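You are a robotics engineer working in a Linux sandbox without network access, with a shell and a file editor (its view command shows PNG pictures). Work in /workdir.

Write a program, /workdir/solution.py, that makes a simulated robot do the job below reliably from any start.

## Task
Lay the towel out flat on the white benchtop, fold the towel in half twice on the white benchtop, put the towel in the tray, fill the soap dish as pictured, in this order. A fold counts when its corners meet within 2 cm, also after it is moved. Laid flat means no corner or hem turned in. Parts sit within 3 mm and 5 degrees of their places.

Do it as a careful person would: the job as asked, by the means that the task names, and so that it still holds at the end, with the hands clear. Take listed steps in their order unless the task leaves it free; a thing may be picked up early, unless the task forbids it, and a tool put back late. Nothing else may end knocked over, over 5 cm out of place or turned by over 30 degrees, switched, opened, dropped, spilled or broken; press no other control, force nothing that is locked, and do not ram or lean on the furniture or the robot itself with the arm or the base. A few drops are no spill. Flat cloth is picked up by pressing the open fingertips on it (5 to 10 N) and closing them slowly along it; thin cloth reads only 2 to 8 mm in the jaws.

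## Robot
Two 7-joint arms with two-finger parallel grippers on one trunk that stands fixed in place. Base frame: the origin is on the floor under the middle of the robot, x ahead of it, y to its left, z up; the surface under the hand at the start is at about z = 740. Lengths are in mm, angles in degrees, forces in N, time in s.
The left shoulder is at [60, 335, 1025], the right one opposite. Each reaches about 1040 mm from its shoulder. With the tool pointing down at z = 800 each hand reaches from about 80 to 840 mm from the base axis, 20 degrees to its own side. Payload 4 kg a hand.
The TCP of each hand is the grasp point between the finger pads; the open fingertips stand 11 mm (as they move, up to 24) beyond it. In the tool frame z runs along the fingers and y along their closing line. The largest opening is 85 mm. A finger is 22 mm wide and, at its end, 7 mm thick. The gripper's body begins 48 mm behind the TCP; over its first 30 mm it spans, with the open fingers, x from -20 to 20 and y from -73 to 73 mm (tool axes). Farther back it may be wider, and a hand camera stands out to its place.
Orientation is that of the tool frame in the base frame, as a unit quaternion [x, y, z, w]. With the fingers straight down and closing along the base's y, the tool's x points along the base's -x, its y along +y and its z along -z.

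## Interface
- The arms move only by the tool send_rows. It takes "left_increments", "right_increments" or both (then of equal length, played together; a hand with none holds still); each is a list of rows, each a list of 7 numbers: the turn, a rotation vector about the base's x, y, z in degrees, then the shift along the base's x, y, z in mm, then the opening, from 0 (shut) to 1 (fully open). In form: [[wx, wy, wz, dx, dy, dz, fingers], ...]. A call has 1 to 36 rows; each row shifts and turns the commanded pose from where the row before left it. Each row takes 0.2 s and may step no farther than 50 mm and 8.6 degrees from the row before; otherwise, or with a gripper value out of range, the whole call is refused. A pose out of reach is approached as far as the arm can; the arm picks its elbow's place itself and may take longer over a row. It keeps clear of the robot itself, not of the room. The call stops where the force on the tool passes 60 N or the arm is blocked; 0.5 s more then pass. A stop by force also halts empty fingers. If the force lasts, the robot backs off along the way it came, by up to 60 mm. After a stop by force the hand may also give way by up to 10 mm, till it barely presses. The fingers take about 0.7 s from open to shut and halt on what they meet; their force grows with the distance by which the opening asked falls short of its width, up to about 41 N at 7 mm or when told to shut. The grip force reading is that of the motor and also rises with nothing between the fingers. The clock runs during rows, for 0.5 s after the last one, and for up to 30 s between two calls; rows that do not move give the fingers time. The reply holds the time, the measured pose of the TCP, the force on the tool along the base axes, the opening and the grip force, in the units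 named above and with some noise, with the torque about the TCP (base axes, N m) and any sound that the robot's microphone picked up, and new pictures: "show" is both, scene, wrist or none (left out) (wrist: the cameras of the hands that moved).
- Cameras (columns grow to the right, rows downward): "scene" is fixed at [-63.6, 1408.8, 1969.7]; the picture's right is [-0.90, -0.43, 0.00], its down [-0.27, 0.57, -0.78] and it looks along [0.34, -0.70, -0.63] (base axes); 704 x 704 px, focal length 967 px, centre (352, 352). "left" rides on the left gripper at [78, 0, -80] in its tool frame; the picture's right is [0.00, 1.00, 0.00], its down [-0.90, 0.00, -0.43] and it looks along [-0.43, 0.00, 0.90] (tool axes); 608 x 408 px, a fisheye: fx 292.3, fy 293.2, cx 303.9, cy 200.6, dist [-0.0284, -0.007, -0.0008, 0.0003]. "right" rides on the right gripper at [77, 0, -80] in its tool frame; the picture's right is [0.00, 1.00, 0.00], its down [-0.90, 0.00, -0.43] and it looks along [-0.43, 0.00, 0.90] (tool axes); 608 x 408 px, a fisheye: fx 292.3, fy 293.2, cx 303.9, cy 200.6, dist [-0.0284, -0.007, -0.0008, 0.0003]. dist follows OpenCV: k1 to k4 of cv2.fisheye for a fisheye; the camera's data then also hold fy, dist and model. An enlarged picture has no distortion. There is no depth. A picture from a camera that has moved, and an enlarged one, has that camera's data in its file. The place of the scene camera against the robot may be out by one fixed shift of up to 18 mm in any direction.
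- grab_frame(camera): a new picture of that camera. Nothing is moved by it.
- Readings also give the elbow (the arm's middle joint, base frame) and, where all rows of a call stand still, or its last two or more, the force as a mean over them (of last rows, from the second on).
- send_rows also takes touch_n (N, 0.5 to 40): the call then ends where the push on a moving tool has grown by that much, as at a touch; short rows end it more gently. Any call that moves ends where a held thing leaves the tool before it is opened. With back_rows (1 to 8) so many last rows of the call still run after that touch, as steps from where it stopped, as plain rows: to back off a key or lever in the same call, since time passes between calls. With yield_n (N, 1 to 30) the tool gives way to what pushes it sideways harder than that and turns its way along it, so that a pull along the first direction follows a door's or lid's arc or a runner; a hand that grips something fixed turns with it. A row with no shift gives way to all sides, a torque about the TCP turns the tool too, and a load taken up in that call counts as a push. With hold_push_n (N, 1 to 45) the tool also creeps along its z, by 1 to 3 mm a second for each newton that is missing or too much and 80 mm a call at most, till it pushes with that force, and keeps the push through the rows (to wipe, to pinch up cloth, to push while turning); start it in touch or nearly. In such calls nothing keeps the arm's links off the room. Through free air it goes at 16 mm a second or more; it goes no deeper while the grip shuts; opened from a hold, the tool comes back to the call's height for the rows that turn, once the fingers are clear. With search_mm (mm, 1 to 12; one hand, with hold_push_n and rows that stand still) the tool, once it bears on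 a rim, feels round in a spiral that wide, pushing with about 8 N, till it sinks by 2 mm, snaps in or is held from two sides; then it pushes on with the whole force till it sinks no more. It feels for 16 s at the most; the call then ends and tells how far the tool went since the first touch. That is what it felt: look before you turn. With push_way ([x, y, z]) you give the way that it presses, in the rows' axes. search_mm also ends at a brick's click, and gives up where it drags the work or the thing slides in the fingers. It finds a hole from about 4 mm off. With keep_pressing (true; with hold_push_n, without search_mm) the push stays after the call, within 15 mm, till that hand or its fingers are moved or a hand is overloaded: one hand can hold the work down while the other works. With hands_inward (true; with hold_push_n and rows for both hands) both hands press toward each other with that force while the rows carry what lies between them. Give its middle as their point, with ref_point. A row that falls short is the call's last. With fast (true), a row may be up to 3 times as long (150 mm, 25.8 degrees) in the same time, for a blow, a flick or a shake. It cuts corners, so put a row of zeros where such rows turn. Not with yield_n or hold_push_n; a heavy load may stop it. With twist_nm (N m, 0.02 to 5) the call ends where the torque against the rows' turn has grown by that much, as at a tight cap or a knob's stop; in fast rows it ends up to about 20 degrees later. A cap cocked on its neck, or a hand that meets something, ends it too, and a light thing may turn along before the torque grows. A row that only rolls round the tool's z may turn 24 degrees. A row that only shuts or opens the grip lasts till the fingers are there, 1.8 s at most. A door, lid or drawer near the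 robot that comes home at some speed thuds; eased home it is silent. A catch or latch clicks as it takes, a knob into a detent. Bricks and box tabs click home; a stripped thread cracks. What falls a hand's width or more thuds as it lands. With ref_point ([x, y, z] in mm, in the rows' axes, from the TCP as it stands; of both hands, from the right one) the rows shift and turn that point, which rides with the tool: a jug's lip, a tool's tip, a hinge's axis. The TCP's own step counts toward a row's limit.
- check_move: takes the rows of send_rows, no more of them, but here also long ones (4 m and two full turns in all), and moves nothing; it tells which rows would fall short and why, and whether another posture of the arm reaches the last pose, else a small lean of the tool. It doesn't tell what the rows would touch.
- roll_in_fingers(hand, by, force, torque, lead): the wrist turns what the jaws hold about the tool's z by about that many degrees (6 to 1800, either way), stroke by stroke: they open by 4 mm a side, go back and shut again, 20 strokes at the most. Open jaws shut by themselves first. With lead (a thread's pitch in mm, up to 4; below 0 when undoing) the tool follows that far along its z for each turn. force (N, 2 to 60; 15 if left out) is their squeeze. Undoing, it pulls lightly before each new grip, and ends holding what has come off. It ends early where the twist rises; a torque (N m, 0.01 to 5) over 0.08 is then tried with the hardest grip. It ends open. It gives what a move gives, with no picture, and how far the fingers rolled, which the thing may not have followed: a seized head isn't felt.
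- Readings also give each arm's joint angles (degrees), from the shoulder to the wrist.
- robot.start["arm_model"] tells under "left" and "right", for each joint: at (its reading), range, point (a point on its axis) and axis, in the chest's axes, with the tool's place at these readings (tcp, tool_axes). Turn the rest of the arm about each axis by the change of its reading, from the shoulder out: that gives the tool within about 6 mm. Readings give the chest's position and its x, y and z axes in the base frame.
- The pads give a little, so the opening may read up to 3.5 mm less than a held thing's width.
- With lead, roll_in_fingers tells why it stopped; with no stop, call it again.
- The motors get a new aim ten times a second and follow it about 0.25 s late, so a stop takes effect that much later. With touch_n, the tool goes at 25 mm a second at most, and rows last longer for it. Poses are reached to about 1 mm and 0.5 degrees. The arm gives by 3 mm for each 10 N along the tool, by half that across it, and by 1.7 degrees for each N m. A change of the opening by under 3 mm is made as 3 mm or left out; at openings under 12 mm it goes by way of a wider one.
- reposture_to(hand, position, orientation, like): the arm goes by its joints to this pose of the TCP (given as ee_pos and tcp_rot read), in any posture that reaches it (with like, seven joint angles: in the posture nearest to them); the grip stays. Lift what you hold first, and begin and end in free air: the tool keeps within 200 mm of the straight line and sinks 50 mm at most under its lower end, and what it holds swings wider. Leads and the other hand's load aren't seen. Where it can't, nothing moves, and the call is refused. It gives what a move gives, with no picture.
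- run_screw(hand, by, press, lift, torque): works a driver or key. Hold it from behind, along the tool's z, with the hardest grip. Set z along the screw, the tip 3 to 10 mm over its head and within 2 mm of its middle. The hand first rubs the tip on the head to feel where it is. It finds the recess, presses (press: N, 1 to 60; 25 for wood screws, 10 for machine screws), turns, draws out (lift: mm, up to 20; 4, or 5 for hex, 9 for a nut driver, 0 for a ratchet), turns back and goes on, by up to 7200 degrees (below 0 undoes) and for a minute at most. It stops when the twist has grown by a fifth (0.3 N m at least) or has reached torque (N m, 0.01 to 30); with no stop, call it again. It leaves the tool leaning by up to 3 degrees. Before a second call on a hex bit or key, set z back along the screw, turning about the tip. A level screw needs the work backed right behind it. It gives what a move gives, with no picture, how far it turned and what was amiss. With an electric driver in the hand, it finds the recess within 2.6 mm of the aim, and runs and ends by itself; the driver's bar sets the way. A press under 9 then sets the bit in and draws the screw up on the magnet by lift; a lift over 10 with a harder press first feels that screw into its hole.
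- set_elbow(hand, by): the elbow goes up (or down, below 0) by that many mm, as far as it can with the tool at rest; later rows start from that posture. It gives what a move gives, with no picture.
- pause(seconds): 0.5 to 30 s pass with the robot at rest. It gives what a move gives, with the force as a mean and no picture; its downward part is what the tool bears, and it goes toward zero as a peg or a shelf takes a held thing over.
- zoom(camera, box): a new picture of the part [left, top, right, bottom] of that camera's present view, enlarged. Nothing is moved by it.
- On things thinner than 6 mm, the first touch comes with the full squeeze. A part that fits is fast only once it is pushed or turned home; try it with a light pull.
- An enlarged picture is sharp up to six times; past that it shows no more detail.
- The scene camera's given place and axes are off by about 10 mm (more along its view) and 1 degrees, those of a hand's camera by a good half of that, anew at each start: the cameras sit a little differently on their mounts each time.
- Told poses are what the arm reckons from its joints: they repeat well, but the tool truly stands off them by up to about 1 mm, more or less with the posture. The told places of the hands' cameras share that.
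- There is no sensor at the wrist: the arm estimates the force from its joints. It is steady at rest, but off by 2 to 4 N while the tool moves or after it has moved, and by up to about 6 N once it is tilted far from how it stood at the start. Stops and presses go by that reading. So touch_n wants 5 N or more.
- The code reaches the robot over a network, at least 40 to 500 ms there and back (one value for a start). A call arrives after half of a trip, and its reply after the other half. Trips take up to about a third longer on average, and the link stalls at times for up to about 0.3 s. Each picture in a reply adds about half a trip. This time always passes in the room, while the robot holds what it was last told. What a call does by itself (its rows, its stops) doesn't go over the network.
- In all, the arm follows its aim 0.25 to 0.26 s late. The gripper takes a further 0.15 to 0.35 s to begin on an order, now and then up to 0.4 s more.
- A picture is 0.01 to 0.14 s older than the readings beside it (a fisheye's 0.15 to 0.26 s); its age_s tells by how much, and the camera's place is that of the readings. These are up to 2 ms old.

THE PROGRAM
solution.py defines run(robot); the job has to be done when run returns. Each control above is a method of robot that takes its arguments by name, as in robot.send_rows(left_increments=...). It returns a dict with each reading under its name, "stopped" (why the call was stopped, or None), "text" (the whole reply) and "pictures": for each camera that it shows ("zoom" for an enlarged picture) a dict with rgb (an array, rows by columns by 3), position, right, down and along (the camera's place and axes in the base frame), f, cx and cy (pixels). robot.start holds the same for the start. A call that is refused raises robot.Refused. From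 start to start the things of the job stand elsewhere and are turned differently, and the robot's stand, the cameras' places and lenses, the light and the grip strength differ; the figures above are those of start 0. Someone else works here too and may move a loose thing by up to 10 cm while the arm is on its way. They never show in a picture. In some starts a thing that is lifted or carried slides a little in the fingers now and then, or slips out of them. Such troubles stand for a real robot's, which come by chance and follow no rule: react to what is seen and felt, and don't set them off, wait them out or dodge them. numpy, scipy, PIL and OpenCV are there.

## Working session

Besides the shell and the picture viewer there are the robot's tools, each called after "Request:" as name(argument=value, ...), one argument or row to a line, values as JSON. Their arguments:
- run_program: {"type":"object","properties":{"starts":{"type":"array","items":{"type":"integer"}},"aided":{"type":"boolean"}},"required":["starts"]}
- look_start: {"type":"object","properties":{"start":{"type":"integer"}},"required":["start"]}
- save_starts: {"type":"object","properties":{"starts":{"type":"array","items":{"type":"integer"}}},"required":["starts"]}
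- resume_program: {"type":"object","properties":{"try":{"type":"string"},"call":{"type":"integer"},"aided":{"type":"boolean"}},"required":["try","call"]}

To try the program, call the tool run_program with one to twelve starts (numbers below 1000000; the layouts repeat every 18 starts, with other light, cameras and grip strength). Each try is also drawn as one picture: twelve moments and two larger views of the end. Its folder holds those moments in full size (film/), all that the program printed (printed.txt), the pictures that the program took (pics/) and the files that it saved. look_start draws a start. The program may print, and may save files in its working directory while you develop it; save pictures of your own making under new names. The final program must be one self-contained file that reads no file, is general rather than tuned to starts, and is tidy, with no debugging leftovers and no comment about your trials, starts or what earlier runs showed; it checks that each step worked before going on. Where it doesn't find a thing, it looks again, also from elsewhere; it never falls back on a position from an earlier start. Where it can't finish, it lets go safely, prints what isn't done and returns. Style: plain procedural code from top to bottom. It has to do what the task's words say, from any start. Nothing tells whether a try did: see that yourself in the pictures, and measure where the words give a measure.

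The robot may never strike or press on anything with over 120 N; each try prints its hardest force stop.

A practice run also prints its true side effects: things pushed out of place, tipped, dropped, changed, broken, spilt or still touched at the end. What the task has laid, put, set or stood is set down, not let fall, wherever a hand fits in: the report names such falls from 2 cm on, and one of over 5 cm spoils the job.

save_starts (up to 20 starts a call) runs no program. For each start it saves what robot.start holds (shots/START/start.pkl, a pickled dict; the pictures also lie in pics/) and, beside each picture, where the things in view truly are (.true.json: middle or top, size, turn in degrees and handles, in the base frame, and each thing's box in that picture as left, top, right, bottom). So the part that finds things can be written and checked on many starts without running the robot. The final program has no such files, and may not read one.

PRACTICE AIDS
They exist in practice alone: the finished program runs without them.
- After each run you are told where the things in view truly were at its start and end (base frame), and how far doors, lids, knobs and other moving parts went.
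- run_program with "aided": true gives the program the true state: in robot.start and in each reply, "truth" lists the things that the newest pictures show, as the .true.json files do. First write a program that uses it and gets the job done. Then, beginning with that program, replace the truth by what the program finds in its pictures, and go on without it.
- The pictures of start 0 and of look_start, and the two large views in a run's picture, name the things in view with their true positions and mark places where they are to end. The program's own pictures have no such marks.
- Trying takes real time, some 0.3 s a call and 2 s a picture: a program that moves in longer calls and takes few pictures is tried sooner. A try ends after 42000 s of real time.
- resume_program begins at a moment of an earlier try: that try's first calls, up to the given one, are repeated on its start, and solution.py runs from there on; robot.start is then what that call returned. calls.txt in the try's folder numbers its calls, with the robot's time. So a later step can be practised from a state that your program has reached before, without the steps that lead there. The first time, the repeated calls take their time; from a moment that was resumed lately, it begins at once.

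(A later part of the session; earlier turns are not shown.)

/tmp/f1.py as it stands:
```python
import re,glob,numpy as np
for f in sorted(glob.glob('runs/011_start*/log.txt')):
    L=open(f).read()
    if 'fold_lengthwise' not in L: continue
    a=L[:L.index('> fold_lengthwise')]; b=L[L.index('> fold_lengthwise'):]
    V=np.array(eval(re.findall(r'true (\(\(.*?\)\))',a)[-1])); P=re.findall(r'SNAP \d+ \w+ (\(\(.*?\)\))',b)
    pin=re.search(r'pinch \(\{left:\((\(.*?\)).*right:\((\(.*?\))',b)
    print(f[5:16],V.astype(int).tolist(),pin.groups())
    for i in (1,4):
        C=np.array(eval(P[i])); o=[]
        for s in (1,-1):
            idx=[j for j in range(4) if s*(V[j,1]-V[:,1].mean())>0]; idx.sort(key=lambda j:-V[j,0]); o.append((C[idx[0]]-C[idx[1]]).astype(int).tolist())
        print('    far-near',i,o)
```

```bash
cd /workdir; sed -n 300,561p src/d_towel.py; cat dev/dbg.py dev/x1.py
```

```text
    for arc, step in ((((0.04, 40), (0.25, 0.8 * top), (0.5, top)), 25), (((0.75, 0.7 * top), (0.95, 38), (1, 18)), 20)):
        move({hand: [station(hand, *point) for point in arc] for hand in HANDS}, step)
        check_holds(HANDS)


def lies_square(towel):
    """Whether the flat towel lies with its long hems along the bench's front, and with room round them."""
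    depths = [corner['point'][0] - S['edge'] for corner in four_corners(towel)]
    return abs(towel['way'][0]) < 0.26 and 0 < min(depths) and max(depths) < 350


def fold_lengthwise(towel):
    """Turn the near hem over onto the far one."""
    corners = sorted((corner['point'] for corner in four_corners(towel)), key=lambda point: point[0])
    near, far = (sorted(pair, key=lambda point: point[1]) for pair in (corners[:2], corners[2:]))
    hem, far_hem = unit(near[1] - near[0]), unit(far[1] - far[0])
    way = -across(far_hem)
    half, far_half = length(near[1] - near[0]) / 2 - 18, max(length(far[1] - far[0]), LONG - 8) / 2 - 20
    starts = {hand: np.mean(near, 0) + hem * SIDE[hand] * half for hand in HANDS}
    goals = {hand: np.mean(far, 0) + far_hem * (SIDE[hand] * far_half - SHEAR) - way * SHORT_OF['first'][hand]
             for hand in HANDS}
    turn_over(starts, goals, way, {hand: yaw_to_close(hand, starts[hand], way) for hand in HANDS}, 40)
    grip(HANDS, 34, rows=5, rest=1)
    move({hand: [(pose(hand)[0] - pose(hand)[1].apply([0, 0, 60]), None, None)] for hand in HANDS}, 12)
    move({hand: [(pose(hand)[0] + vec(-40, 40 * SIDE[hand], 50), None, None)] for hand in HANDS})


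def folding_room(middle, leans):
    """By how much both arms, leaning so, reach a strip that lies here, and the left wrist clears the right shoulder."""
    margins = []
    for hand in HANDS:
        for y, lead in ((175, 0), (-190, LEAD[hand])):
            fingers = Rotation.from_rotvec([lead, leans[hand], 0], degrees=True).apply(DOWN)
            position = vec(*(middle + (-53 * SIDE[hand], y)), BENCH + 10) - 25 * fingers
            margins.append(reach_margin(hand, position, fingers))
            if hand == 'left':
                margins.append(length((position - 310 * fingers - SHOULDER['right'])[:2]) - 215)
    return min(margins)


def folding_leans(middle):
    """How far each wrist leans away from the robot for the second fold. They lean apart to make room for each other."""
    choices = [{'right': far, 'left': far - apart} for apart in (34, 26) for far in (6, 10, 3, 0, -3, 14, 18)]
    return max(choices, key=lambda leans: min(folding_room(middle, leans), 12))


def folding_place():
    """Where the strip is to lie: near the front edge and the tray, as far as both arms have room there."""
    def merit(place):
        leans = folding_leans(place)
        return min(folding_room(place, leans), 12) - abs(leans['right'] - 6) / 4 - abs(leans['left'] + 28) / 4

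    return max((vec(S['edge'] + 92 + dx, S['left end'] - 220 - dy) for dy in range(0, 100, 10) for dx in range(0, 79, 13)),
               key=merit)


def press_on(spots):
    """Set open fingertips on the folded towel. A spot is (place, yaw, opening)."""
    travel({hand: (vec(*place, 40), yaw, lean_at(hand, place), width, True)
            for hand, (place, yaw, width) in spots.items()}, clear=75)
    for hand in spots:
        if not shift([hand], vec(0, 0, -44), step=5, touch_n=6):
            raise Mishap(f'the {hand} hand feels nothing under it')


def slide_towel(places, goals, way, turn=0.0):
    """Press on the towel at places, with the fingers open along way, and slide it over the bench."""
    press_on({hand: (place, yaw_to_close(hand, place, way), 70) for hand, place in places.items()})
    spin = Rotation.from_euler('z', turn, degrees=True)
    move({hand: [(pose(hand)[0] + vec(*(goals[hand] - places[hand]), 0), spin * pose(hand)[1], None)] for hand in places},
         step=12, hold_push_n=5, push_way=DOWN)
    with suppress(Mishap):  # Cloth that bulged between the fingers may stop the call as it falls back.
        shift(places, vec(0, 0, 80), step=20)


def slide_strip(towel):
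    way = towel['way'] * np.sign(towel['way'][1])
    slide_towel({hand: towel['middle'] + SIDE[hand] * way * 140 for hand in HANDS},
                {hand: folding_place() + (0, SIDE[hand] * 140) for hand in HANDS}, way, 90 - heading(way))


def line_end(towel, start, way):
    """Where a line from a point on the towel leaves its outline."""
    points = start + np.arange(0, 420.0)[:, None] * way
    return ([start] + [p for p in points if cv2.pointPolygonTest(towel['outline'], tuple(map(float, p)), False) > 0])[-1]


def fold_across(towel):
    """Turn the strip's left end over onto its right end. The right hand is at the loose hems, the left at the crease."""
    way = -towel['way'] * np.sign(towel['way'][1])

    def end(hand, lengthwise):
        outward = -SIDE[hand] * across(way)
        return line_end(towel, line_end(towel, towel['middle'] + lengthwise * 165, outward) - outward * 22, lengthwise)

    leans = folding_leans(towel['middle'])
    S['loose'] = unit(way + across(way))
    turn_over({hand: end(hand, -way) for hand in HANDS},
              {hand: end(hand, way) - way * SHORT_OF['second'][hand] for hand in HANDS}, way,
              {hand: 270 + heading(way) for hand in HANDS}, 48, {hand: across(way) * leans[hand] for hand in HANDS})
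    drop_hem(HANDS, way, 52)
    move({hand: [(pose(hand)[0] + vec(*(-60 * way - 20 * SIDE[hand] * across(way)), 30), None, None)] for hand in HANDS})


# ---------------------------------------------------------------- the tray

def loading_place():
    """Where the twice folded towel is to lie for the left hand to take it."""
    return vec(S['edge'] + 100, S['left end'] - 130)


def corner_toward(towel, way):
    """The corner of the folded towel that lies this way from its middle, and the ways of its long and short side there."""
    u, v = (side * np.sign(side @ way) for side in (towel['way'], across(towel['way'])))
    return towel['middle'] + u * towel['size'][1] / 2 + v * towel['size'][0] / 2, u, v


def corners_meet(towel, way):
    return corner_spread(towel, *corner_toward(towel, way)) < MEET


def ends_meet(towel):
    """Look straight down on each end of the strip: whether the two corners there meet."""
    return all(corners_meet(see_towel(corner_toward(towel, way)[0]), way) for way in (vec(1, 1), vec(1, -1)))


def see_tray():
    """Look at the tray, and at the towel in or beside it."""
    towel = see_towel(S['tray'][0] - (60, 180))
    S['tray'] = find_tray(S['picture'], S['tray'][0] - 300, S['tray'][0] + 300) or S['tray']
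    return towel


def scoop_stack(hind, outward, yaw, lean):
    """One finger holds the folded towel down at hind; the other slides over the bench and curls up all four hems."""
    def station(width):
        slant = min(20, np.degrees(np.arcsin(13 / (width + 7))))
        turn = hand_pose('left', vec(*hind, 0), yaw, lean + outward * slant)[1]
        axes = turn.as_matrix()
        drop = (width / 2 + 7) * abs(axes[2, 1]) + 11 * abs(axes[2, 0])
        return vec(*(hind + outward * width / 2), BENCH + drop) - axes[:, 2] * finger_reach(width), turn

    travel({'right': parked('right')})
    travel({'left': (vec(*(hind + outward * 34), 50), yaw, lean + outward * 10, 68, False)}, clear=75)
    position, turn = station(68)
    move({'left': [(position + [0, 0, 22], turn, None)]}, 15)
    shift(['left'], vec(0, 0, -27), step=5, touch_n=6)
    sunk = vec(0, 0, pose('left')[0][2] - position[2])
    path = [(place + sunk, turn, width) for width in np.linspace(68, 0, 15)[1:] for place, turn in [station(max(width, 14))]]
    if move({'left': path}, rest=2, hold_push_n=12, push_way=DOWN):
        grip(['left'], 0, rows=3, rest=2)
    check_holds(['left'])


def layer_left_behind(corner, lengthwise, crosswise):
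    """Whether cloth still lies where the lifted corner lay."""
    picture = photo(None, 'left')
    learn_white(picture, corner + 70 * lengthwise - 45, corner + 70 * lengthwise + 45)
    patch = [[vec(*(corner - a * lengthwise - b * crosswise), BENCH + 3) for a in range(10, 36)] for b in range(10, 40)]
    return cloth_mask(sample(picture, patch)).mean() > 0.3


def put_in_tray(towel):
    """Take the towel by the middle of its open hems and draw it into the tray. Tells whether it was taken there."""
    corner, way, crosswise = corner_toward(towel, S['loose'])
    see_tray()
    middle, bearing = S['tray']
    turn = wrap(bearing - heading(way))
    hind = corner - 64 * way - 68 * crosswise
    yaw = yaw_to_close('left', hind, way, turn)
    scoop_stack(hind, way, yaw, -crosswise * np.interp(length(hind - SHOULDER['left'][:2]), (570, 660), (0, 18)))
    place = tip_of('left')[:2]

    def station(place, height, share=0.0):
        return (*hand_pose('left', vec(*place, height), yaw + turn * share, -8 * share * along(bearing)), None)

    move({'left': [station(place, 30), station(place - way * 35, 90)]}, 15)
    if layer_left_behind(corner, way, crosswise):
        move({'left': [station(place - way * 5, 50), station(place + way * 10, 24)]}, 15)
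        drop_hem(['left'], way, 72)
        return False
    S['towel at'] = 'tray'
    u, v = (along(heading(side) + turn) for side in (way, crosswise))
    end = middle + 35 * u + 10 * v
    start = end - u * 150
    move({'left': [station(place - way * 80, 150), station(place - way * 100, 225),
                   station((place - way * 100 + start) / 2, 230, 0.5), station(start, 225, 1)]}, 25)
    check_holds(['left'])
    move({'left': [station(end - u * back, height + 12, 1) for back, height in laying_curve(142, 8, 19)]}, 20)
    check_holds(['left'])
    drop_hem(['left'], u, 72)
    S['loose'] = unit(u + v)
    return True


def is_neat(towel, shortest, longest, stagger):
    """Whether the towel is a well filled rectangle with sides between these, with no hem further inside than stagger."""
    return (np.all(shortest < towel['size']) and np.all(towel['size'] < longest) and hem_depth(towel) < stagger
            and cv2.contourArea(towel['outline']) > 0.8 * np.prod(towel['size']))


def is_strip(towel):
    return is_neat(towel, (144, 385), (174, 420), 31)


def is_stack(towel):
    return is_neat(towel, (140, 170), (182, 226), 34)


def lies_folded_in_tray():
    towel = see_towel(S['tray'][0] + 60 * S['loose'], 'left')
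    middle, bearing = find_tray(S['picture'], S['tray'][0] - 300, S['tray'][0] + 300) or S['tray']
    reach = np.abs((towel['outline'] - middle) @ np.c_[along(bearing), across(along(bearing))]).max(0)
    return np.all(reach < (138, 113)) and is_stack(towel) and corners_meet(towel, S['loose'])


def put_towel_away():
    """Look at the towel and do the step that it is ready for. A step that went wrong leads back to laying it flat."""
    folds, misses = 0, 0
    for _ in range(ROUNDS):
        try:
            if misses:
                put_towel_down()
            towel = see_tray() if S['towel at'] == 'tray' else see_towel()
            S['towel at'] = 'bench'
            if folds == 2 and is_stack(towel):
                towel = see_towel(corner_toward(towel, S['loose'])[0])
                if not corners_meet(towel, S['loose']):
                    folds = 0
            if not any(within_grasp(corner) for corner in towel['corners']):
                folds = 0
                fetch_towel(towel)
            elif folds == 2 and is_stack(towel) and all(within_grasp(corner) for corner in towel['corners']):
                if length(towel['middle'] - loading_place()) > 45:
                    slide_towel({'right': towel['middle']}, {'right': loading_place()}, towel['way'])
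                elif put_in_tray(towel):
                    if lies_folded_in_tray():
                        return
                    folds = 0
            elif folds >= 1 and is_strip(towel):
                if abs(towel['way'][0]) > 0.15 or length(towel['middle'] - folding_place()) > 25:
                    slide_strip(towel)
                elif ends_meet(towel):
                    folds = 2
                    fold_across(towel)
                else:
                    folds = 0
            elif is_flat(towel) and lies_square(towel):
                folds = 1
                fold_lengthwise(towel)
            else:
                folds = 0
                hem = best_hem(towel)
                if hem:
                    spread(hem, {hand: corner['point'] for hand, corner in hem.items()})
                else:
                    untangle(towel, misses)
            misses = 0
        except Mishap:
            misses += 1
    raise GiveUp('the towel is not folded and in the tray')


# ======== dev harness
import pickle, traceback, functools
LOG = open('log.txt', 'w'); JL = open('joints.txt', 'w')
NM = {'soap': 'round soap', 'grid': 'drain grid', 'loofah': 'loofah pad', 'dish': 'soap dish', 'lid': 'dish lid'}
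def fmt(v):
    if isinstance(v, dict): return '{' + ' '.join('%s:%s' % (k, fmt(x)) for k, x in v.items() if k not in ('rgb', 'outline', 'corners', 'legs', 'flaws', 'edges', 'low', 'light')) + '}' if 'rgb' not in v else 'pic'
    if isinstance(v, np.ndarray) and v.size > 12: return 'arr'
    if isinstance(v, (list, tuple, np.ndarray)): return '(' + ','.join(fmt(x) for x in v) + ')'
    if isinstance(v, (float, np.floating)): return '%.2f' % v if abs(v) < 3 else '%.1f' % v if abs(v) < 100 else '%.0f' % v
    if isinstance(v, Rotation): return 'R'
    return str(v)
def log(*a):
    LOG.write('%6.1f #%d ' % (S.get('reply', {}).get('clock', 0), CALLS[0]) + ' '.join(x if isinstance(x, str) else fmt(x) for x in a) + '\n'); LOG.flush()
ID = ['']; TRUTH = {}; CALLS = [0]; VIEWS = [0]
class Spy:
    def __init__(self, robot): self.r = robot; self.start = robot.start; self.Refused = robot.Refused; self.see(robot.start)
    def see(self, r):
        for t in r.get('truth', []) or []: TRUTH[t['name']] = t
    def __getattr__(self, n):
        f = getattr(self.r, n)
        def g(**k):
            r = f(**k); self.see(r)
            if n != 'grab_frame': CALLS[0] += 1
            if 'left_joint angles' in r: JL.write('%d %s %s %s\n' % (CALLS[0], n, fmt(r['left_joint angles']), fmt(r['right_joint angles']))); JL.flush()
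            if r.get('stopped') and 'touch_n' not in k: log('STOP', r['stopped'])
            return r
        return g
def hands():
    r = S['reply']
    return ' '.join('%s%s w%.1f F%s' % (h[0].upper(), fmt(tip_of(h)), width_of(h), fmt([int(x) for x in r[h + '_ft_force']])) for h in HANDS)
def spy(name, show_args=True, show_hands=False):
    f = globals()[name]
    def g(*a, **k):
        if show_args == 2: log('>', name, a)
        try: r = f(*a, **k)
        except Exception as e:
            if not getattr(e, 'seen', 0): log('!!', name, repr(e), hands(), S['reply']['left_joint angles'], S['reply']['right_joint angles']); e.seen = 1
            raise
        if show_args != 2: log(name, a if show_args else '', '->', r, hands() if show_hands else '')
        return r
    globals()[name] = g
def towel_hook():
    f = globals()['see_towel']
    def g(*a, **k):
        t = f(*a, **k); view, low = S['view']; T = TRUTH.get('towel', {})
        G = np.nan_to_num(view); im = np.exp(np.stack([G[..., 2] - G[..., 1], G[..., 2], G[..., 2] + G[..., 0]], -1)) - 10
        im = im.clip(0, 255).astype(np.uint8)[::-1, ::-1].copy(); H, W = im.shape[:2]
        px = lambda p: (int(W - 1 - (p[1] - low[1])), int(H - 1 - (p[0] - low[0])))
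        for i, c in enumerate(T.get('own_corners', [])): cv2.circle(im, px(c), 4, (255, 0, 0), 1); cv2.putText(im, 'c%d' % i + (' z%d' % (c[2] - 740) if c[2] > 745 else ''), (px(c)[0] + 6, px(c)[1] + 22), 0, .55, (255, 0, 0), 2)
        for c in t['corners']: cv2.putText(im, '%.2f' % c['sure'], (px(c['point'])[0] + 6, px(c['point'])[1] - 6), 0, .6, (0, 110, 0), 2)
        cv2.putText(im, '%s v%d t%d %s gap%.0f' % (ID[0], VIEWS[0], S['reply']['clock'], fmt(t['size']), t['gap']), (150, 25), 0, .8, (0, 0, 255), 2)
        cv2.imwrite('v%02d.jpg' % VIEWS[0], im[30:, 130:-100] if 0 else im[:, 130:-100])
        pickle.dump(dict(view=view.astype(np.float16), low=low, truth=T, left=tip_of('left'), holds=holds_cloth('left'), edge=S['edge'], tray=S['tray']), open('v%02d.pkl' % VIEWS[0], 'wb'))
        log('VIEW', VIEWS[0], 'size', t['size'], 'gap', cv2.contourArea(t['outline']) / np.prod(t['size']), 'true', T.get('own_corners'), T.get('lies_open'), 'hem', hem_depth(t), [(c['point'], c['sure']) for c in t['corners'] if c['sure'] > .1]); VIEWS[0] += 1
        return t
    globals()['see_towel'] = g
towel_hook()
for n in ['pinch', 'lay_by_two', 'is_flat']: spy(n, True, True)
for n in ['measure', 'fit_mount']: spy(n, n == 'measure')
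for n in ['move_part', 'insert_part', 'spread', 'untangle', 'draw_out', 'put_towel_down', 'release', 'unwind']: spy(n, 2)
for n in ['pick_part', 'find_in_hand', 'put_part_down']: spy(n, True, True)
spy('carry', False, True)
def layout(robot):
    p = np.array(robot.start['left_ee_pos'][:2])
    T = {t['name']: t for t in robot.start.get('truth', [])}
    if 'towel' not in T: return -1
    return {573:0, 638:1, 572:2, 570:3, 469:4, 444:5, 628:6, 538:7, 627:8, 532:9, 585:10, 555:11, 452:12, 513:13, 500:14, 554:15, 355:16, 511:17}.get(int(T['towel']['centre'][0]), -1)
SNAP = [0]
def snap(tag, half=85):
    sc = S.get('scene') or S.setdefault('scene', S['robot'].grab_frame(camera='scene')['pictures']['scene']); hs = [h for h in HANDS if S['asked'][h] < 60] or ['left']
    p = np.mean([tip_of(h) for h in hs], 0); p[2] = BENCH + p[2] / 2 + 20
    r = np.array([sc['right'], sc['down'], sc['along']]) @ (p - sc['position']); c = np.clip(352 + sc['f'] * r[:2] / r[2], half, 704 - half)
    im = S['robot'].zoom(camera='scene', box=[int(c[0] - half), int(c[1] - half), int(c[0] + half), int(c[1] + half)])['pictures']['zoom']['rgb']
    im = cv2.resize(im[..., ::-1], (500, 500), interpolation=cv2.INTER_AREA); cv2.putText(im, '%s %d %s' % (ID[0], SNAP[0], tag), (5, 25), 0, .9, (0, 0, 255), 2)
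    cv2.imwrite('s%02d.jpg' % SNAP[0], im); T = TRUTH.get('towel', {}); log('SNAP', SNAP[0], tag, T.get('own_corners'), T.get('lies_open'), hands(), S['reply']['left_joint angles'], S['reply']['right_joint angles']); SNAP[0] += 1
def snap_after(name):
    f = globals()[name]
    def g(*a, **k):
        r = f(*a, **k)
        if S.get('snap'): snap(name)
        return r
    globals()[name] = g

for n in ['fold_lengthwise', 'fold_across', 'put_in_tray', 'slide_towel', 'fetch_towel']: spy(n, 2)
for n in ['corners_meet', 'sits_in_dish', 'lies_folded_in_tray', 'layer_left_behind']: spy(n)
for n in ['scoop_stack', 'turn_over']: spy(n, False, True)
_dh, _lb, _un, _away = drop_hem, layer_left_behind, untangle, put_towel_away
_to, _cs = turn_over, corner_spread
def turn_over(*a):
    _to(*a); snap('landed', 70)
def corner_spread(*a):
    r = _cs(*a); log('SPREAD', r); return r
def layer_left_behind(*a):
    cv2.imwrite('lift%d.jpg' % SNAP[0], photo(None, 'left')['rgb'][..., ::-1]); snap('up', 70); return _lb(*a)
def untangle(*a):
    if S['reply']['clock'] > 1400: raise GiveUp('time')
    _un(*a)
def put_towel_away():
    try: _away()
    except GiveUp as e: log('GAVE UP', repr(e)); print('towel:', e)
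real_run, real_room = run, make_room
def make_room():
    log('ready', S['edge'], S['right end'], S['left end'], S['parts'], S['tray'], S['white'], S['mount']); real_room(); log('room', S['parts'])
def run(robot):
    ID[0] = 's%d' % layout(robot)
    try: real_run(Spy(robot))
    except Exception: log(traceback.format_exc()); raise
    log('END', {n: t.get('centre', t.get('middle', t.get('top'))) for n, t in TRUTH.items() if n in NM.values()})
```

```bash
cd /workdir; cat dev/x3.py; echo ------; cat dev/f1.py; echo ------; cat dev/stage.py; echo -----; cat dev/story.py; echo ----; cat dev/crop.py; cat dev/ed.py; cat dev/st.py
```

```text
def restore(robot):
    S.update(robot=Spy(robot), reply=robot.start, asked={h: min(85., float(robot.start[h + '_width'])) for h in HANDS}, fitted=[], held=None, drawn=-1, id='s11')
    S.update({'edge': 326, 'right end': -464, 'left end': 213, 'mount': vec(*[-2.45, 2.44, 4.9, 0.19, 0.06, 0.45]), 'white': vec(*[-0.04839515686035156, 0.050271034240722656]), 'tray': (vec(*[586.6414794921875, 359.4102783203125]), 15.94539737701416), 'dish home': vec(*(646, -150))})
    S['parts'] = {n: vec(*p) for n, p in {'soap': (531, -420), 'grid': (447, -378), 'loofah': (570, -351), 'dish': (633, -422), 'lid': (371, -421)}.items()}
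def tell(tag):
    T = S['robot'].zoom(camera='scene', box=[200, 200, 500, 500]); log('SNAP 0', tag, TRUTH['towel']['own_corners'], hands())
def run(robot):
    restore(robot)
    try:
        t = see_towel(); m, w = t['middle'], -t['way'] * np.sign(t['way'][1]); v = across(w)
        tip = m + w * t['size'][1] / 2 + v * t['size'][0] / 2; d = unit(w + v)
        H = 'right'; width = 60
        place = tip - d * (30 + width / 2)
        travel({H: (vec(*place, 34), yaw_to_close(H, place, d, 90), vec(0, 0), width, True)}, clear=70)
        shift([H], vec(0, 0, -38), step=5, touch_n=6); tell('touch')
        P = dict(hold_push_n=5, push_way=[0, 0, -1])
        shift([H], vec(*w * 50, 0), step=10, **P); tell('dragged')
        p, R = pose(H)
        move({H: [(p + vec(*(along(a - 90) * 70 - along(-90) * 70), 0), Rotation.from_euler('z', a, degrees=True) * R, None) for a in range(15, 91, 15)]}, step=10, **P); tell('turned')
        shift([H], vec(-100, 120, 0), step=10, **P); tell('dragged2')
        shift([H], vec(0, 0, 90), step=20); tell('free')
        t = see_towel(); m, w = t['middle'], t['way'] * np.sign(t['way'][0]); v = across(w)
        tip = m + w * t['size'][1] / 2 + v * t['size'][0] / 2; d = unit(w + v)
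        H = 'left'; width = 84
        place = tip - d * (36 + width / 2)
        travel({'right': parked('right')})
        travel({H: (vec(*place, 34), yaw_to_close(H, place, d), vec(0, 0), width, True)}, clear=70)
        shift([H], vec(0, 0, -38), step=5, touch_n=6); log('touch', hands())
        sweep(H, width, 0, 7, vec(0, 0)); snap('pinched', 55)
        middle, bearing = S['tray']; w2 = along(bearing); v2 = across(w2); d2 = unit(w2 + v2)
        end = middle + w2 * t['size'][1] / 2 + v2 * t['size'][0] / 2 - d2 * 45
        yaw = yaw_of(H); yaw2 = yaw + wrap(heading(d2) - heading(d))
        to = lambda p, h, y: (*hand_pose(H, vec(*p, h), y), None)
        move({H: [to(place - d * 10, 60, yaw), to(place - d * 60, 140, yaw), to(place - d * 100, 235, yaw), to(end - d2 * 150, 240, yaw2)]}, 25); snap('lifted', 85)
        curve = [to(end + d2 * (18 - b), h + 14, yaw2) for b, h in laying_curve(150, 12, 40)]
        move({H: curve[:4]}, 20); snap('landing', 75)
        move({H: curve[4:]}, 20); snap('low', 70)
        move({H: [to(end + d2 * 8, 40, yaw2), to(end, 32, yaw2)]}, 10)
        shift([H], vec(0, 0, -28), step=5, touch_n=6); snap('down', 65)
        sweep(H, 18, width, 5, d2 * -(width / 2 - 9)); snap('open', 65)
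        shift([H], vec(0, 0, 110), step=20); tell('free')
        see_towel(S['tray'][0] - (60, 180))
    except Exception as e:
        log(repr(e), hands(), S['reply']['left_joint angles'], S['reply']['right_joint angles']); print(repr(e))
------
import sys,re,glob,numpy as np
np.set_printoptions(suppress=True,precision=0,linewidth=220)
def corners(l): return np.array(eval(re.search(r'(\(\(.*?\)\))',l.split('true')[-1] if 'VIEW' in l else l).group(1)),float)
def hand(l,h): return np.array(eval(re.search(r' %s(\([-\d.,]+\)) w'%h,l).group(1)))
for run in sys.argv[1:]:
  for d in sorted(glob.glob('runs/%s*'%run)):
    L=open(d+'/log.txt').read().split('\n')
    for i,l in enumerate(L):
        if '> fold_lengthwise' not in l: continue
        v=[x for x in L[:i] if 'VIEW' in x][-1]; C=corners(v); seen=np.array([c[0] for c in eval(v[v.rindex(' ((('):])]) if ' (((' in v else None
        rest=L[i:]; p=next(x for x in rest if 'pinch' in x); after=corners(next(x for x in rest if 'VIEW' in x))
        sn=next((x for x in rest[:5] if 'SNAP' in x),None)
        o=np.argsort(C[:,0]); near=sorted(o[:2],key=lambda k:-C[k,1]); far=sorted(o[2:],key=lambda k:-C[k,1])
        out=d[5:]+' hems %.0f %.0f |'%(np.linalg.norm(C[near[0]]-C[near[1]]),np.linalg.norm(C[far[0]]-C[far[1]]))
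        for h,n,f in zip('LR',near,far):
            e=lambda k: min(seen-C[k,:2],key=np.linalg.norm)
            out+=' %s side%.0f z%d err%s%s grip%s w%s'%(h,np.linalg.norm(C[n,:2]-C[f,:2]),C[n,2]-740,e(n),e(f),hand(p,h)[:2]-C[n,:2],re.search(r' %s\([-\d.,]+\) w(\S+)'%h,p).group(1))
            if sn: S=corners(sn); out+=' land%s unroll%s'%(S[n,:2]-hand(sn,h)[:2],after[n,:2]-hand(sn,h)[:2])
            out+=' farmoved%s off%s |'%(after[f,:2]-C[f,:2],after[n,:2]-after[f,:2])
        print(re.sub(r'\s+',' ',out.replace('.]',']').replace('. ',' ').replace('[ ','[')))
------
import sys,re,glob,numpy as np
np.set_printoptions(suppress=True,precision=0,linewidth=220)
def corners(l): return np.array(eval(re.search(r'(\(\(.*?\)\))',l.split('true')[-1]).group(1)),float)
def f(v): return '(%3.0f,%3.0f)'%tuple(v)
def spread(C): return max(np.linalg.norm(a[:2]-b[:2]) for a in C for b in C)
for run in sys.argv[1:]:
  for d in sorted(glob.glob('runs/%s*'%run)):
    L=open(d+'/log.txt').read().split('\n'); ids=None
    for i,l in enumerate(L):
        nxt=lambda: next((x for x in L[i:] if 'VIEW' in x and 'true ((' in x),None)
        prv=lambda: corners([x for x in L[:i] if 'VIEW' in x][-1])
        if '> fold_lengthwise' in l:
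            C=prv(); o=np.argsort(C[:,0]); (T1,T0),(B1,B0)=sorted(o[:2],key=lambda k:-C[k,1]),sorted(o[2:],key=lambda k:-C[k,1]); ids=(B0,T0,T1,B1)
            if not nxt(): continue
            A=corners(nxt()); w=(A[B1]-A[B0])[:2]; w/=np.linalg.norm(w); M=np.array([[w[1],-w[0]],-w])
            print(d[5:],'hems near %.0f far %.0f'%(np.linalg.norm(C[T1]-C[T0]),np.linalg.norm(C[B1]-C[B0])),'F1 (x,-y) T1-B1',f(M@(A[T1]-A[B1])[:2]),'T0-B0',f(M@(A[T0]-A[B0])[:2]))
        if ids and '> fold_across' in l and nxt():
            A=prv(); w=(A[B1]-A[B0])[:2]; w/=np.linalg.norm(w); M=np.array([[w[1],-w[0]],-w]); pre='T1-B1'+f(M@(A[T1]-A[B1])[:2])+' T0-B0'+f(M@(A[T0]-A[B0])[:2])
            A=corners(nxt()); print('     F2 from',pre,'-> B0,T1,B1 - T0',*[f(M@(A[k]-A[T0])[:2]) for k in (B0,T1,B1)],'spread %.0f'%spread(A))
        if ids and '> put_in_tray' in l:
            j=next((k for k in range(i,len(L)) if 'lies_folded' in L[k] or 'layer_left_behind () -> True' in L[k]),None)
            if j is None or 'layer' in L[j]: continue
            way=np.array(eval(re.search(r'way:(\(.*?\))',l).group(1))); way*=-np.sign(way[1]); M=np.array([[-way[1],way[0]],way]); A=prv()
            print('         before tray',*[f(M@(A[k]-A[T0])[:2]) for k in (B0,T1,B1)],'spread %.0f'%spread(A),end=' ')
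            import pickle; j=max(k for k in range(j) if 'VIEW' in L[k])+1; v=int(re.search(r'VIEW (\d+)',L[j-1]).group(1)); b=np.radians(pickle.load(open(d+'/v%02d.pkl'%v,'rb'))['tray'][1]); way=np.array([np.cos(b),np.sin(b)]); M=np.array([[-way[1],way[0]],way]); A=corners(L[j-1])
            print(' in tray',*[f(M@(A[k]-A[T0])[:2]) for k in (B0,T1,B1)],'spread %.0f'%spread(A),L[j].split()[-1])
-----
import sys,re,glob,numpy as np
for run in sys.argv[1:]:
  for d in sorted(glob.glob('runs/%s*'%run)):
    out=[]; last=''
    for l in open(d+'/log.txt'):
        m=re.search(r'VIEW (\d+) size \((\S+),(\S+)\) gap (\S+) true (\(\(.*?\)\)) (\S+)',l)
        if m:
            C=np.array(eval(m.group(5))); o='v%s'%m.group(1)
            if last in('fold_lengthwise','fold_across','put_in_tray','slide_towel'):
                o+='[%sx%s f%s '%m.group(2,3,4); D=np.linalg.norm(C[:,None,:2]-C[None,:,:2],axis=2)
                if last=='fold_lengthwise' or (last=='slide_towel' and D.max()>300):
                    P=[sorted(p,key=lambda c:-c[2]) for p in (sorted(C,key=lambda c:-c[1])[:2],sorted(C,key=lambda c:-c[1])[2:])]
                    o+=' '.join('%d,%d,z%d'%(*(p[0]-p[1])[:2],p[0][2]-740) for p in P)+']'
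                else:
                    Z=C[np.argsort(-C[:,2])]; o+='MAX%d '%D.max()+' '.join('%d,%d,z%d'%(*(c-Z[3])[:2],c[2]-740) for c in Z[:3])+']'
            else: o+='(%s)'%m.group(6)
            out.append(o); last=''; continue
        m=re.search(r'#\d+ > (\w+)',l)
        if m:
            n=m.group(1)
            if n in('fold_lengthwise','fold_across','put_in_tray','slide_towel'): last=n
            s={'untangle':'U','spread':'S','fold_lengthwise':'\n   F1','fold_across':'F2','put_in_tray':'TRAY','slide_towel':'slide','insert_part':'i','move_part':'m'}.get(n)
            if s: out.append(s)
        m=re.search(r'!! (\w+) \w+\(.(.*?).\)',l)
        if m: out.append('!!'+m.group(2).replace('the ','').replace('hand did not get there: ','')[:42]+';')
        if 'sits_in_dish' in l and 'False' in l: out.append('NOTSEEN')
    print(d[5:],' '.join(out))
----
import sys,pickle,cv2,numpy as np
# usage: crop.py RUN half scale cols k:v k:v ...
run,half,sc,cols=sys.argv[1],int(sys.argv[2]),float(sys.argv[3]),int(sys.argv[4]); out=[]
for a in sys.argv[5:]:
    k,v=a.split(':'); d=pickle.load(open(f'runs/{run}_start{k}/v{int(v):02d}.pkl','rb')); G=np.nan_to_num(d['view'].astype(np.float32)); low=d['low']
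    im=(np.exp(np.stack([G[...,2]-G[...,1],G[...,2],G[...,2]+G[...,0]],-1))-10).clip(0,255).astype(np.uint8)
    T=d['truth']; c=np.array(T.get('centre',T.get('middle'))[:2]); P=cv2.copyMakeBorder(im,300,300,300,300,0); i,j=(c-low+300).astype(int)
    o=cv2.resize(P[i-half:i+half,j-half:j+half][::-1,::-1],None,fx=sc,fy=sc,interpolation=cv2.INTER_CUBIC)
    o=cv2.convertScaleAbs(o,alpha=190/max(1,np.percentile(o,90)))
    for q in T['own_corners']:
        p=(int((half-(q[1]-c[1]))*sc),int((half-(q[0]-c[0]))*sc)); cv2.circle(o,p,2,(255,0,0),-1); cv2.putText(o,'%d'%(q[2]-740),(p[0]+3,p[1]-3),0,.35,(255,0,0),1)
    cv2.putText(o,a,(3,16),0,.6,(0,0,255),2); out.append(o)
while len(out)%cols: out.append(np.zeros_like(out[0]))
cv2.imwrite('view/m.png',np.vstack([np.hstack(out[i:i+cols]) for i in range(0,len(out),cols)]))
def sub(path, old, new):
    s=open(path).read(); assert s.count(old)==1, (path, old, s.count(old)); open(path,'w').write(s.replace(old,new))
def cut(path, start, end, new):
    s=open(path).read(); i=s.index(start); j=s.index(end,i) if end else len(s); open(path,'w').write(s[:i]+new+s[j:])
A,B,C,D,E=('/workdir/src/'+n for n in ('a_vision.py','b_motion.py','c_parts.py','d_towel.py','e_run.py'))
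STATES = {
 7: dict(edge=374, R=-462, L=256, mount=(5.7,-3.1,-5.0,0.30,0.49,0.61), white=(0.06,0.10), tray=((703,390),9.3), parts={'soap':(587,-416),'grid':(683,-415),'loofah':(539,-339),'dish':(434,-329),'lid':(808,-343)}),
 15: dict(edge=326, R=-414, L=296, mount=(-6.5,1.73,11.8,-0.12,0.16,0.13), white=(-0.01,0.05), tray=((520,444),16.6), parts={'soap':(628,-370),'grid':(412,-292),'loofah':(475,-346),'dish':(380,-370),'lid':(574,-288)}),
}
def restore(robot, k):
    d = STATES[k]; ID[0] = 's%d' % k
    S.update(robot=Spy(robot), reply=robot.start, asked={h: min(85., float(robot.start[h + '_width'])) for h in HANDS}, fitted=[], held=None, drawn=-1)
    S.update({'edge': d['edge'], 'right end': d['R'], 'left end': d['L'], 'mount': {'right': vec(*d['mount']), 'left': np.zeros(6)}, 'white': {'right': vec(*d['white']), 'left': np.zeros(2)}, 'tray': (vec(*d['tray'][0]), d['tray'][1]), 'towel at': 'bench', 'let go': vec(0, 0)})
    S['parts'] = {n: vec(*p) for n, p in d['parts'].items()}; S['dish home'] = S['parts']['dish']
def tell(tag):
    S['robot'].zoom(camera='scene', box=[200, 200, 500, 500]); log('SNAP 0', tag, TRUTH['towel']['own_corners'], hands())
```

```bash
cd /workdir; python dev/f1.py 046; python dev/stage.py 046 | head -120; nproc; free -g
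```

```text
046_start18 hems 386 397 | L side287 z3 err[1 -1][4 1] grip[37 -20] w4.0 land[-15 17] unroll[-17 5] farmoved[-1 0] off[-59 -22] | R side293 z3 err[-2 0][2 -1] grip[33 17] w4.0 land[-1 -19] unroll[38 -20] farmoved[2 1] off[-5 -10] |
046_start18 hems 381 399 | L side286 z3 err[1 0][1 0] grip[37 -19] w4.0 land[-14 19] unroll[54 8] farmoved[-2 -4] off[10 -18] | R side293 z3 err[0 -1][2 -1] grip[36 18] w6.8 land[-2 -22] unroll[42 -27] farmoved[4 -2] off[-2 -13] |
046_start18 hems 397 381 | L side292 z4 err[0 1][2 1] grip[36 -19] w6.4 land[-16 13] unroll[49 16] farmoved[-1 6] off[ 5 -11] | R side288 z3 err[1 1][0 2] grip[35 19] w6.0 land[-2 -16] unroll[45 -13] farmoved[3 -2] off[0 -3] |
046_start19 hems 398 389 | L side292 z3 err[2 0][1 -2] grip[39 -19] w4.4 land[-2 17] unroll[47 16] farmoved[-1 1] off[ 3 -15] | R side296 z3 err[0 1][0 -2] grip[36 20] w6.5 land[-16 -13] unroll[44 -15] farmoved[2 0] off[0 -7] |
046_start20 hems 387 397 | L side293 z4 err[1 6][0 1] grip[35 -15] w5.2 land[-1 16] unroll[54 16] farmoved[-1 -1] off[ 8 -10] | R side285 z3 err[0 3][-2 0] grip[34 21] w6.4 land[-16 -19] unroll[48 -17] farmoved[0 -1] off[5 -4] |
046_start21 hems 383 396 | L side290 z3 err[2 -1][0 0] grip[38 -21] w7.2 land[-2 18] unroll[53 21] farmoved[2 -1] off[3 -6] | R side283 z6 err[-4 -1][0 -2] grip[30 17] w5.5 land[-16 -11] unroll[45 -9] farmoved[0 0] off[4 1] |
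046_start21 hems 396 378 | L side290 z4 err[0 3][2 -1] grip[37 -16] w2.4 land[-19 4] unroll[48 15] farmoved[1 3] off[ 2 -12] | R side288 z3 err[1 -1][6 -2] grip[37 20] w5.5 land[-2 -18] unroll[42 -14] farmoved[8 -2] off[-2 -9] |
046_start22 hems 397 378 | L side291 z3 err[-1 2][1 0] grip[37 -17] w4.1 land[-16 15] unroll[-23 17] farmoved[0 2] off[-68 -8] | R side282 z8 err[-1 -2][6 -2] grip[37 17] w4.9 land[-2 -15] unroll[ 3 -14] farmoved[8 0] off[-41 -11] |
046_start22 hems 396 375 | L side285 z3 err[1 2][6 3] grip[36 -19] w6.1 land[0 16] unroll[-18 16] farmoved[0 0] off[-61 0] | R side296 z3 err[-1 -1][0 0] grip[36 16] w6.7 land[-18 -13] unroll[39 -15] farmoved[-3 -3] off[1 -4] |
046_start22 hems 391 382 | L side295 z3 err[0 1][3 2] grip[37 -16] w6.1 land[-17 10] unroll[48 22] farmoved[-8 7] off[14 -12] | R side288 z3 err[1 -1][5 -3] grip[38 21] w4.3 land[-11 -17] unroll[44 -11] farmoved[3 -1] off[4 -6] |
046_start22 hems 396 385 | L side289 z3 err[1 2][6 3] grip[37 -16] w4.3 land[-2 15] unroll[49 13] farmoved[-1 3] off[ 9 -15] | R side291 z11 err[-2 -3][4 0] grip[32 16] w6.4 land[-15 -12] unroll[43 -10] farmoved[3 -2] off[1 1] |
046_start22 hems 398 383 | L side286 z3 err[1 1][4 3] grip[37 -17] w4.3 land[-13 15] unroll[-18 18] farmoved[0 0] off[-60 -5] | R side291 z10 err[-1 -2][3 -1] grip[36 18] w4.3 land[-15 -17] unroll[19 -11] farmoved[4 -2] off[-24 -1] |
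046_start23 hems 398 386 | L side293 z3 err[0 2][0 -2] grip[38 -17] w3.6 land[-19 6] unroll[45 11] farmoved[1 2] off[-3 -17] | R side282 z3 err[0 0][-1 1] grip[35 19] w6.8 land[-4 -16] unroll[44 -8] farmoved[6 1] off[-5 0] |
046_start24 hems 397 389 | L side291 z3 err[0 4][8 3] grip[38 -16] w3.2 land[-9 11] unroll[40 14] farmoved[1 2] off[ 0 -15] | R side290 z3 err[1 1][6 -1] grip[39 19] w4.3 land[-1 -17] unroll[45 -9] farmoved[4 -1] off[4 2] |
046_start26 hems 397 389 | L side293 z3 err[2 0][2 -3] grip[41 -18] w7.2 land[-17 17] unroll[-16 21] farmoved[0 -1] off[-59 -11] | R side277 z3 err[1 0][3 -4] grip[35 21] w6.1 land[-1 -17] unroll[ 3 -15] farmoved[6 1] off[-42 -11] |
046_start26 hems 391 399 | L side291 z3 err[1 0][1 -2] grip[37 -19] w6.7 land[-14 18] unroll[-2 16] farmoved[0 -1] off[-48 -13] | R side284 z5 err[0 3][1 -2] grip[34 21] w5.5 land[-15 -20] unroll[-18 -18] farmoved[5 0] off[-64 -8] |
046_start26 hems 396 391 | L side291 z3 err[3 1][5 -2] grip[38 -18] w6.1 land[-13 18] unroll[-18 20] farmoved[0 0] off[-60 -9] | R side293 z3 err[1 0][4 -1] grip[35 18] w6.1 land[-16 -15] unroll[-15 -17] farmoved[1 -3] off[-54 -3] |
046_start26 hems 396 391 | L side293 z3 err[1 0][3 -1] grip[38 -18] w5.5 land[-3 17] unroll[47 20] farmoved[-3 3] off[ 7 -13] | R side282 z3 err[0 -1][3 -4] grip[36 19] w4.3 land[-14 -11] unroll[47 -8] farmoved[5 0] off[3 -2] |
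046_start26 hems 384 397 | L side294 z3 err[3 2][3 0] grip[40 -19] w4.3 land[-12 18] unroll[-15 14] farmoved[0 -1] off[-61 -12] | R side283 z3 err[-4 -1][1 -2] grip[31 16] w6.1 land[-16 -12] unroll[46 -17] farmoved[4 -1] off[1 -4] |
046_start27 hems 385 395 | L side293 z3 err[3 2][2 1] grip[39 -18] w4.4 land[-14 20] unroll[51 17] farmoved[-1 1] off[ 6 -10] | R side277 z3 err[0 1][0 -1] grip[35 19] w4.4 land[-14 -18] unroll[52 -12] farmoved[6 2] off[4 -2] |
046_start29 hems 397 385 | L side292 z3 err[1 1][-1 -2] grip[37 -18] w6.1 land[-17 17] unroll[48 15] farmoved[0 0] off[ 1 -12] | R side287 z7 err[0 -1][2 -1] grip[34 19] w6.1 land[-1 -14] unroll[44 -10] farmoved[2 -3] off[2 -1] |
046_start33 hems 397 387 | L side290 z3 err[0 3][3 0] grip[37 -15] w4.4 land[-16 15] unroll[-25 17] farmoved[1 0] off[-70 -8] | R side285 z3 err[1 0][5 0] grip[36 19] w4.4 land[-2 -17] unroll[ 5 -16] farmoved[7 0] off[-39 -6] |
046_start33 hems 396 382 | L side291 z3 err[0 2][3 2] grip[36 -17] w4.4 land[0 16] unroll[46 15] farmoved[0 4] off[ 2 -10] | R side290 z6 err[0 -1][2 2] grip[34 20] w6.5 land[-8 -13] unroll[43 -8] farmoved[2 -4] off[0 5] |
046_start33 hems 388 397 | L side290 z3 err[3 0][3 2] grip[38 -19] w4.4 land[-14 18] unroll[-15 10] farmoved[-3 0] off[-55 -16] | R side293 z3 err[2 -2][2 0] grip[36 16] w6.1 land[-2 -19] unroll[45 -17] farmoved[0 1] off[6 -6] |
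046_start33 hems 397 388 | L side289 z3 err[0 2][8 3] grip[39 -15] w4.4 land[-14 13] unroll[50 12] farmoved[1 2] off[10 -15] | R side282 z3 err[0 1][6 1] grip[35 19] w4.1 land[-15 -14] unroll[43 -12] farmoved[7 2] off[0 -4] |
046_start35 hems 383 396 | L side281 z4 err[1 1][0 -0] grip[36 -19] w5.0 land[-15 16] unroll[58 14] farmoved[0 0] off[11 -16] | R side292 z3 err[2 1][0 -2] grip[36 19] w5.0 land[-8 -21] unroll[46 -23] farmoved[6 -1] off[-2 -12] |
046_start35 hems 399 387 | L side291 z4 err[0 -0][3 4] grip[36 -22] w3.6 land[-14 18] unroll[47 13] farmoved[0 2] off[ 2 -13] | R side291 z3 err[1 1][4 -3] grip[37 19] w4.3 land[-2 -17] unroll[44 -12] farmoved[4 -2] off[2 0] |
046_start35 hems 397 390 | L side286 z3 err[-1 0][2 4] grip[37 -21] w4.3 land[-15 18] unroll[46 15] farmoved[1 2] off[ 0 -11] | R side289 z3 err[-1 -1][3 -2] grip[37 18] w4.3 land[-1 -16] unroll[46 -11] farmoved[5 0] off[2 -1] |
046_start35 hems 388 398 | L side278 z4 err[279 5][1 3] grip[35 -25] w5.9 land[-14 22] unroll[58 19] farmoved[1 0] off[11 -7] | R side288 z4 err[1 -1][0 -1] grip[37 17] w4.3 land[-14 -16] unroll[50 -13] farmoved[3 1] off[4 -2] |
046_start18 hems near 386 far 397 F1 (x,-y) T1-B1 (-59, 21) T0-B0 ( -5, 10)
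046_start18 hems near 381 far 399 F1 (x,-y) T1-B1 (  9, 18) T0-B0 ( -2, 13)
046_start18 hems near 397 far 381 F1 (x,-y) T1-B1 (  5, 11) T0-B0 ( -0,  3)
     F2 from T1-B1(  3, 10) T0-B0( -2,  4) -> B0,T1,B1 - T0 (  2, -4) ( -1,  8) (  0, -6) spread 14
         before tray (  2, -3) ( -1,  7) ( -0, -7) spread 14  in tray (  4, -8) (  1,  0) ( -0,-11) spread 11 13.2
046_start19 hems near 398 far 389 F1 (x,-y) T1-B1 (  2, 15) T0-B0 ( -0,  7)
     F2 from T1-B1(  4, 15) T0-B0( -1,  7) -> B0,T1,B1 - T0 (  1, -7) ( -1,  2) (-11, -3) spread 13
         before tray (  0, -7) ( -2,  2) (-10, -4) spread 11  in tray ( -2,-16) (  4,-10) (  1,-14) spread 16 16.5
046_start20 hems near 387 far 397 F1 (x,-y) T1-B1 (  8, 10) T0-B0 (  5,  4)
     F2 from T1-B1(  9, 10) T0-B0(  4,  4) -> B0,T1,B1 - T0 ( -5, -5) ( -7,  9) (-13, -0) spread 14
         before tray ( -5, -5) ( -7,  9) (-13,  0) spread 14  in tray (-15,-10) ( -3, -0) ( -4, -8) spread 18 10.2
046_start21 hems near 383 far 396 F1 (x,-y) T1-B1 (  3,  6) T0-B0 (  4, -1)
     F2 from T1-B1(  2,  5) T0-B0(  4, -1) -> B0,T1,B1 - T0 ( -4,  0) (-12, 17) (-14,  6) spread 21
046_start21 hems near 396 far 378 F1 (x,-y) T1-B1 (  2, 12) T0-B0 ( -2,  9)
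     F2 from T1-B1(  2, 12) T0-B0( -2,  8) -> B0,T1,B1 - T0 (  2, -9) ( -3, 10) ( -5,  4) spread 20
         before tray (  2, -9) ( -3,  9) ( -5,  4) spread 19  in tray (  2,-16) (  3, -6) (  1, -8) spread 16 10.8
046_start22 hems near 397 far 378 F1 (x,-y) T1-B1 (-68,  6) T0-B0 (-41, 10)
046_start22 hems near 396 far 375 F1 (x,-y) T1-B1 (-61,  4) T0-B0 (  1,  4)
046_start22 hems near 391 far 382 F1 (x,-y) T1-B1 ( 13, 13) T0-B0 (  3,  6)
046_start22 hems near 396 far 385 F1 (x,-y) T1-B1 (  9, 15) T0-B0 (  1, -1)
046_start22 hems near 398 far 383 F1 (x,-y) T1-B1 (-60,  3) T0-B0 (-24,  0)
046_start23 hems near 398 far 386 F1 (x,-y) T1-B1 ( -3, 17) T0-B0 ( -5, -0)
     F2 from T1-B1( -3, 17) T0-B0( -5, -1) -> B0,T1,B1 - T0 (  6,  1) ( -2,  5) ( -2,  8) spread 11
         before tray (  5, -0) ( -3,  5) ( -2,  7) spread 10  in tray ( 11, -8) (  3, -7) (  6, -7) spread 14 15.7
046_start24 hems near 397 far 389 F1 (x,-y) T1-B1 ( -0, 15) T0-B0 (  4, -2)
     F2 from T1-B1(  0, 15) T0-B0(  3, -3) -> B0,T1,B1 - T0 ( -4,  3) ( -6,  5) (-10,  4) spread 11
         before tray ( -4,  2) ( -5,  5) ( -8,  3) spread 9  in tray (  6, -8) (  0, -1) ( -1, -7) spread 10 12.6
046_start26 hems near 397 far 389 F1 (x,-y) T1-B1 (-60,  7) T0-B0 (-43,  8)
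046_start26 hems near 391 far 399 F1 (x,-y) T1-B1 (-48, 12) T0-B0 (-64,  7)
046_start26 hems near 396 far 391 F1 (x,-y) T1-B1 (-60,  9) T0-B0 (-54,  3)
046_start26 hems near 396 far 391 F1 (x,-y) T1-B1 (  6, 13) T0-B0 (  3,  2)
     F2 from T1-B1(  6, 14) T0-B0(  2,  3) -> B0,T1,B1 - T0 ( -2, -3) ( -2, 10) (-13,  5) spread 14
046_start26 hems near 384 far 397 F1 (x,-y) T1-B1 (-61, 13) T0-B0 (  1,  4)
046_start27 hems near 385 far 395 F1 (x,-y) T1-B1 (  6, 10) T0-B0 (  4,  2)
     F2 from T1-B1(  6, 11) T0-B0(  4,  2) -> B0,T1,B1 - T0 ( -3, -2) ( -4, 10) ( -8,  1) spread 12
         before tray ( -4, -2) ( -4, 10) ( -8,  1) spread 12  in tray (-10,-17) (  2,  6) (  4, -9) spread 26 17.3
046_start29 hems near 397 far 385 F1 (x,-y) T1-B1 (  1, 12) T0-B0 (  2,  1)
     F2 from T1-B1(  1, 13) T0-B0(  1,  1) -> B0,T1,B1 - T0 ( -1, -1) ( -9,  6) ( -5, -2) spread 11
         before tray ( -1, -1) ( -8,  5) ( -5, -3) spread 9  in tray (  2,-11) ( -5, -2) ( -2, -9) spread 11 9.8
046_start33 hems near 397 far 387 F1 (x,-y) T1-B1 (-70,  8) T0-B0 (-39,  6)
046_start33 hems near 396 far 382 F1 (x,-y) T1-B1 (  2, 10) T0-B0 (  0, -5)
     F2 from T1-B1(  3,  9) T0-B0(  0, -5) -> B0,T1,B1 - T0 ( -1,  4) ( -4, 12) ( -7, -0) spread 13
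         before tray ( -1,  4) ( -5, 12) ( -6, -1) spread 13  in tray ( -5, -7) ( -2,  1) ( -2,-13) spread 15 19.5
046_start33 hems near 388 far 397 F1 (x,-y) T1-B1 (-55, 15) T0-B0 (  6,  6)
046_start33 hems near 397 far 388 F1 (x,-y) T1-B1 (  9, 15) T0-B0 ( -0,  4)
046_start35 hems near 383 far 396 F1 (x,-y) T1-B1 ( 11, 16) T0-B0 ( -2, 12)
046_start35 hems near 399 far 387 F1 (x,-y) T1-B1 (  2, 13) T0-B0 (  2, -0)
     F2 from T1-B1(  2, 14) T0-B0(  2, -0) -> B0,T1,B1 - T0 ( -2, -1) ( -2,  3) ( -1, -8) spread 11
         before tray ( -2,  0) ( -2,  3) ( -0, -8) spread 11  in tray (  0, -6) (  0, -4) (  2,-18) spread 18 19.6
046_start35 hems near 397 far 390 F1 (x,-y) T1-B1 ( -0, 11) T0-B0 (  2,  1)
     F2 from T1-B1(  1, 10) T0-B0(  2,  1) -> B0,T1,B1 - T0 ( -2, -1) (-10, 18) (-14,  4) spread 21
046_start35 hems near 388 far 398 F1 (x,-y) T1-B1 ( 11,  7) T0-B0 (  4,  2)
     F2 from T1-B1( 11,  6) T0-B0(  4,  3) -> B0,T1,B1 - T0 ( -5, -3) (-10,  9) (-18, -4) spread 18
         before tray ( -4, -3) (-10,  9) (-17, -6) spread 18  in tray ( -4, -5) ( -7,  1) (-13,-17) spread 21 20.5
2
               total        used        free      shared  buff/cache   available
Mem:               3           0           3           0           0           3
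Swap:              0           0           0
```

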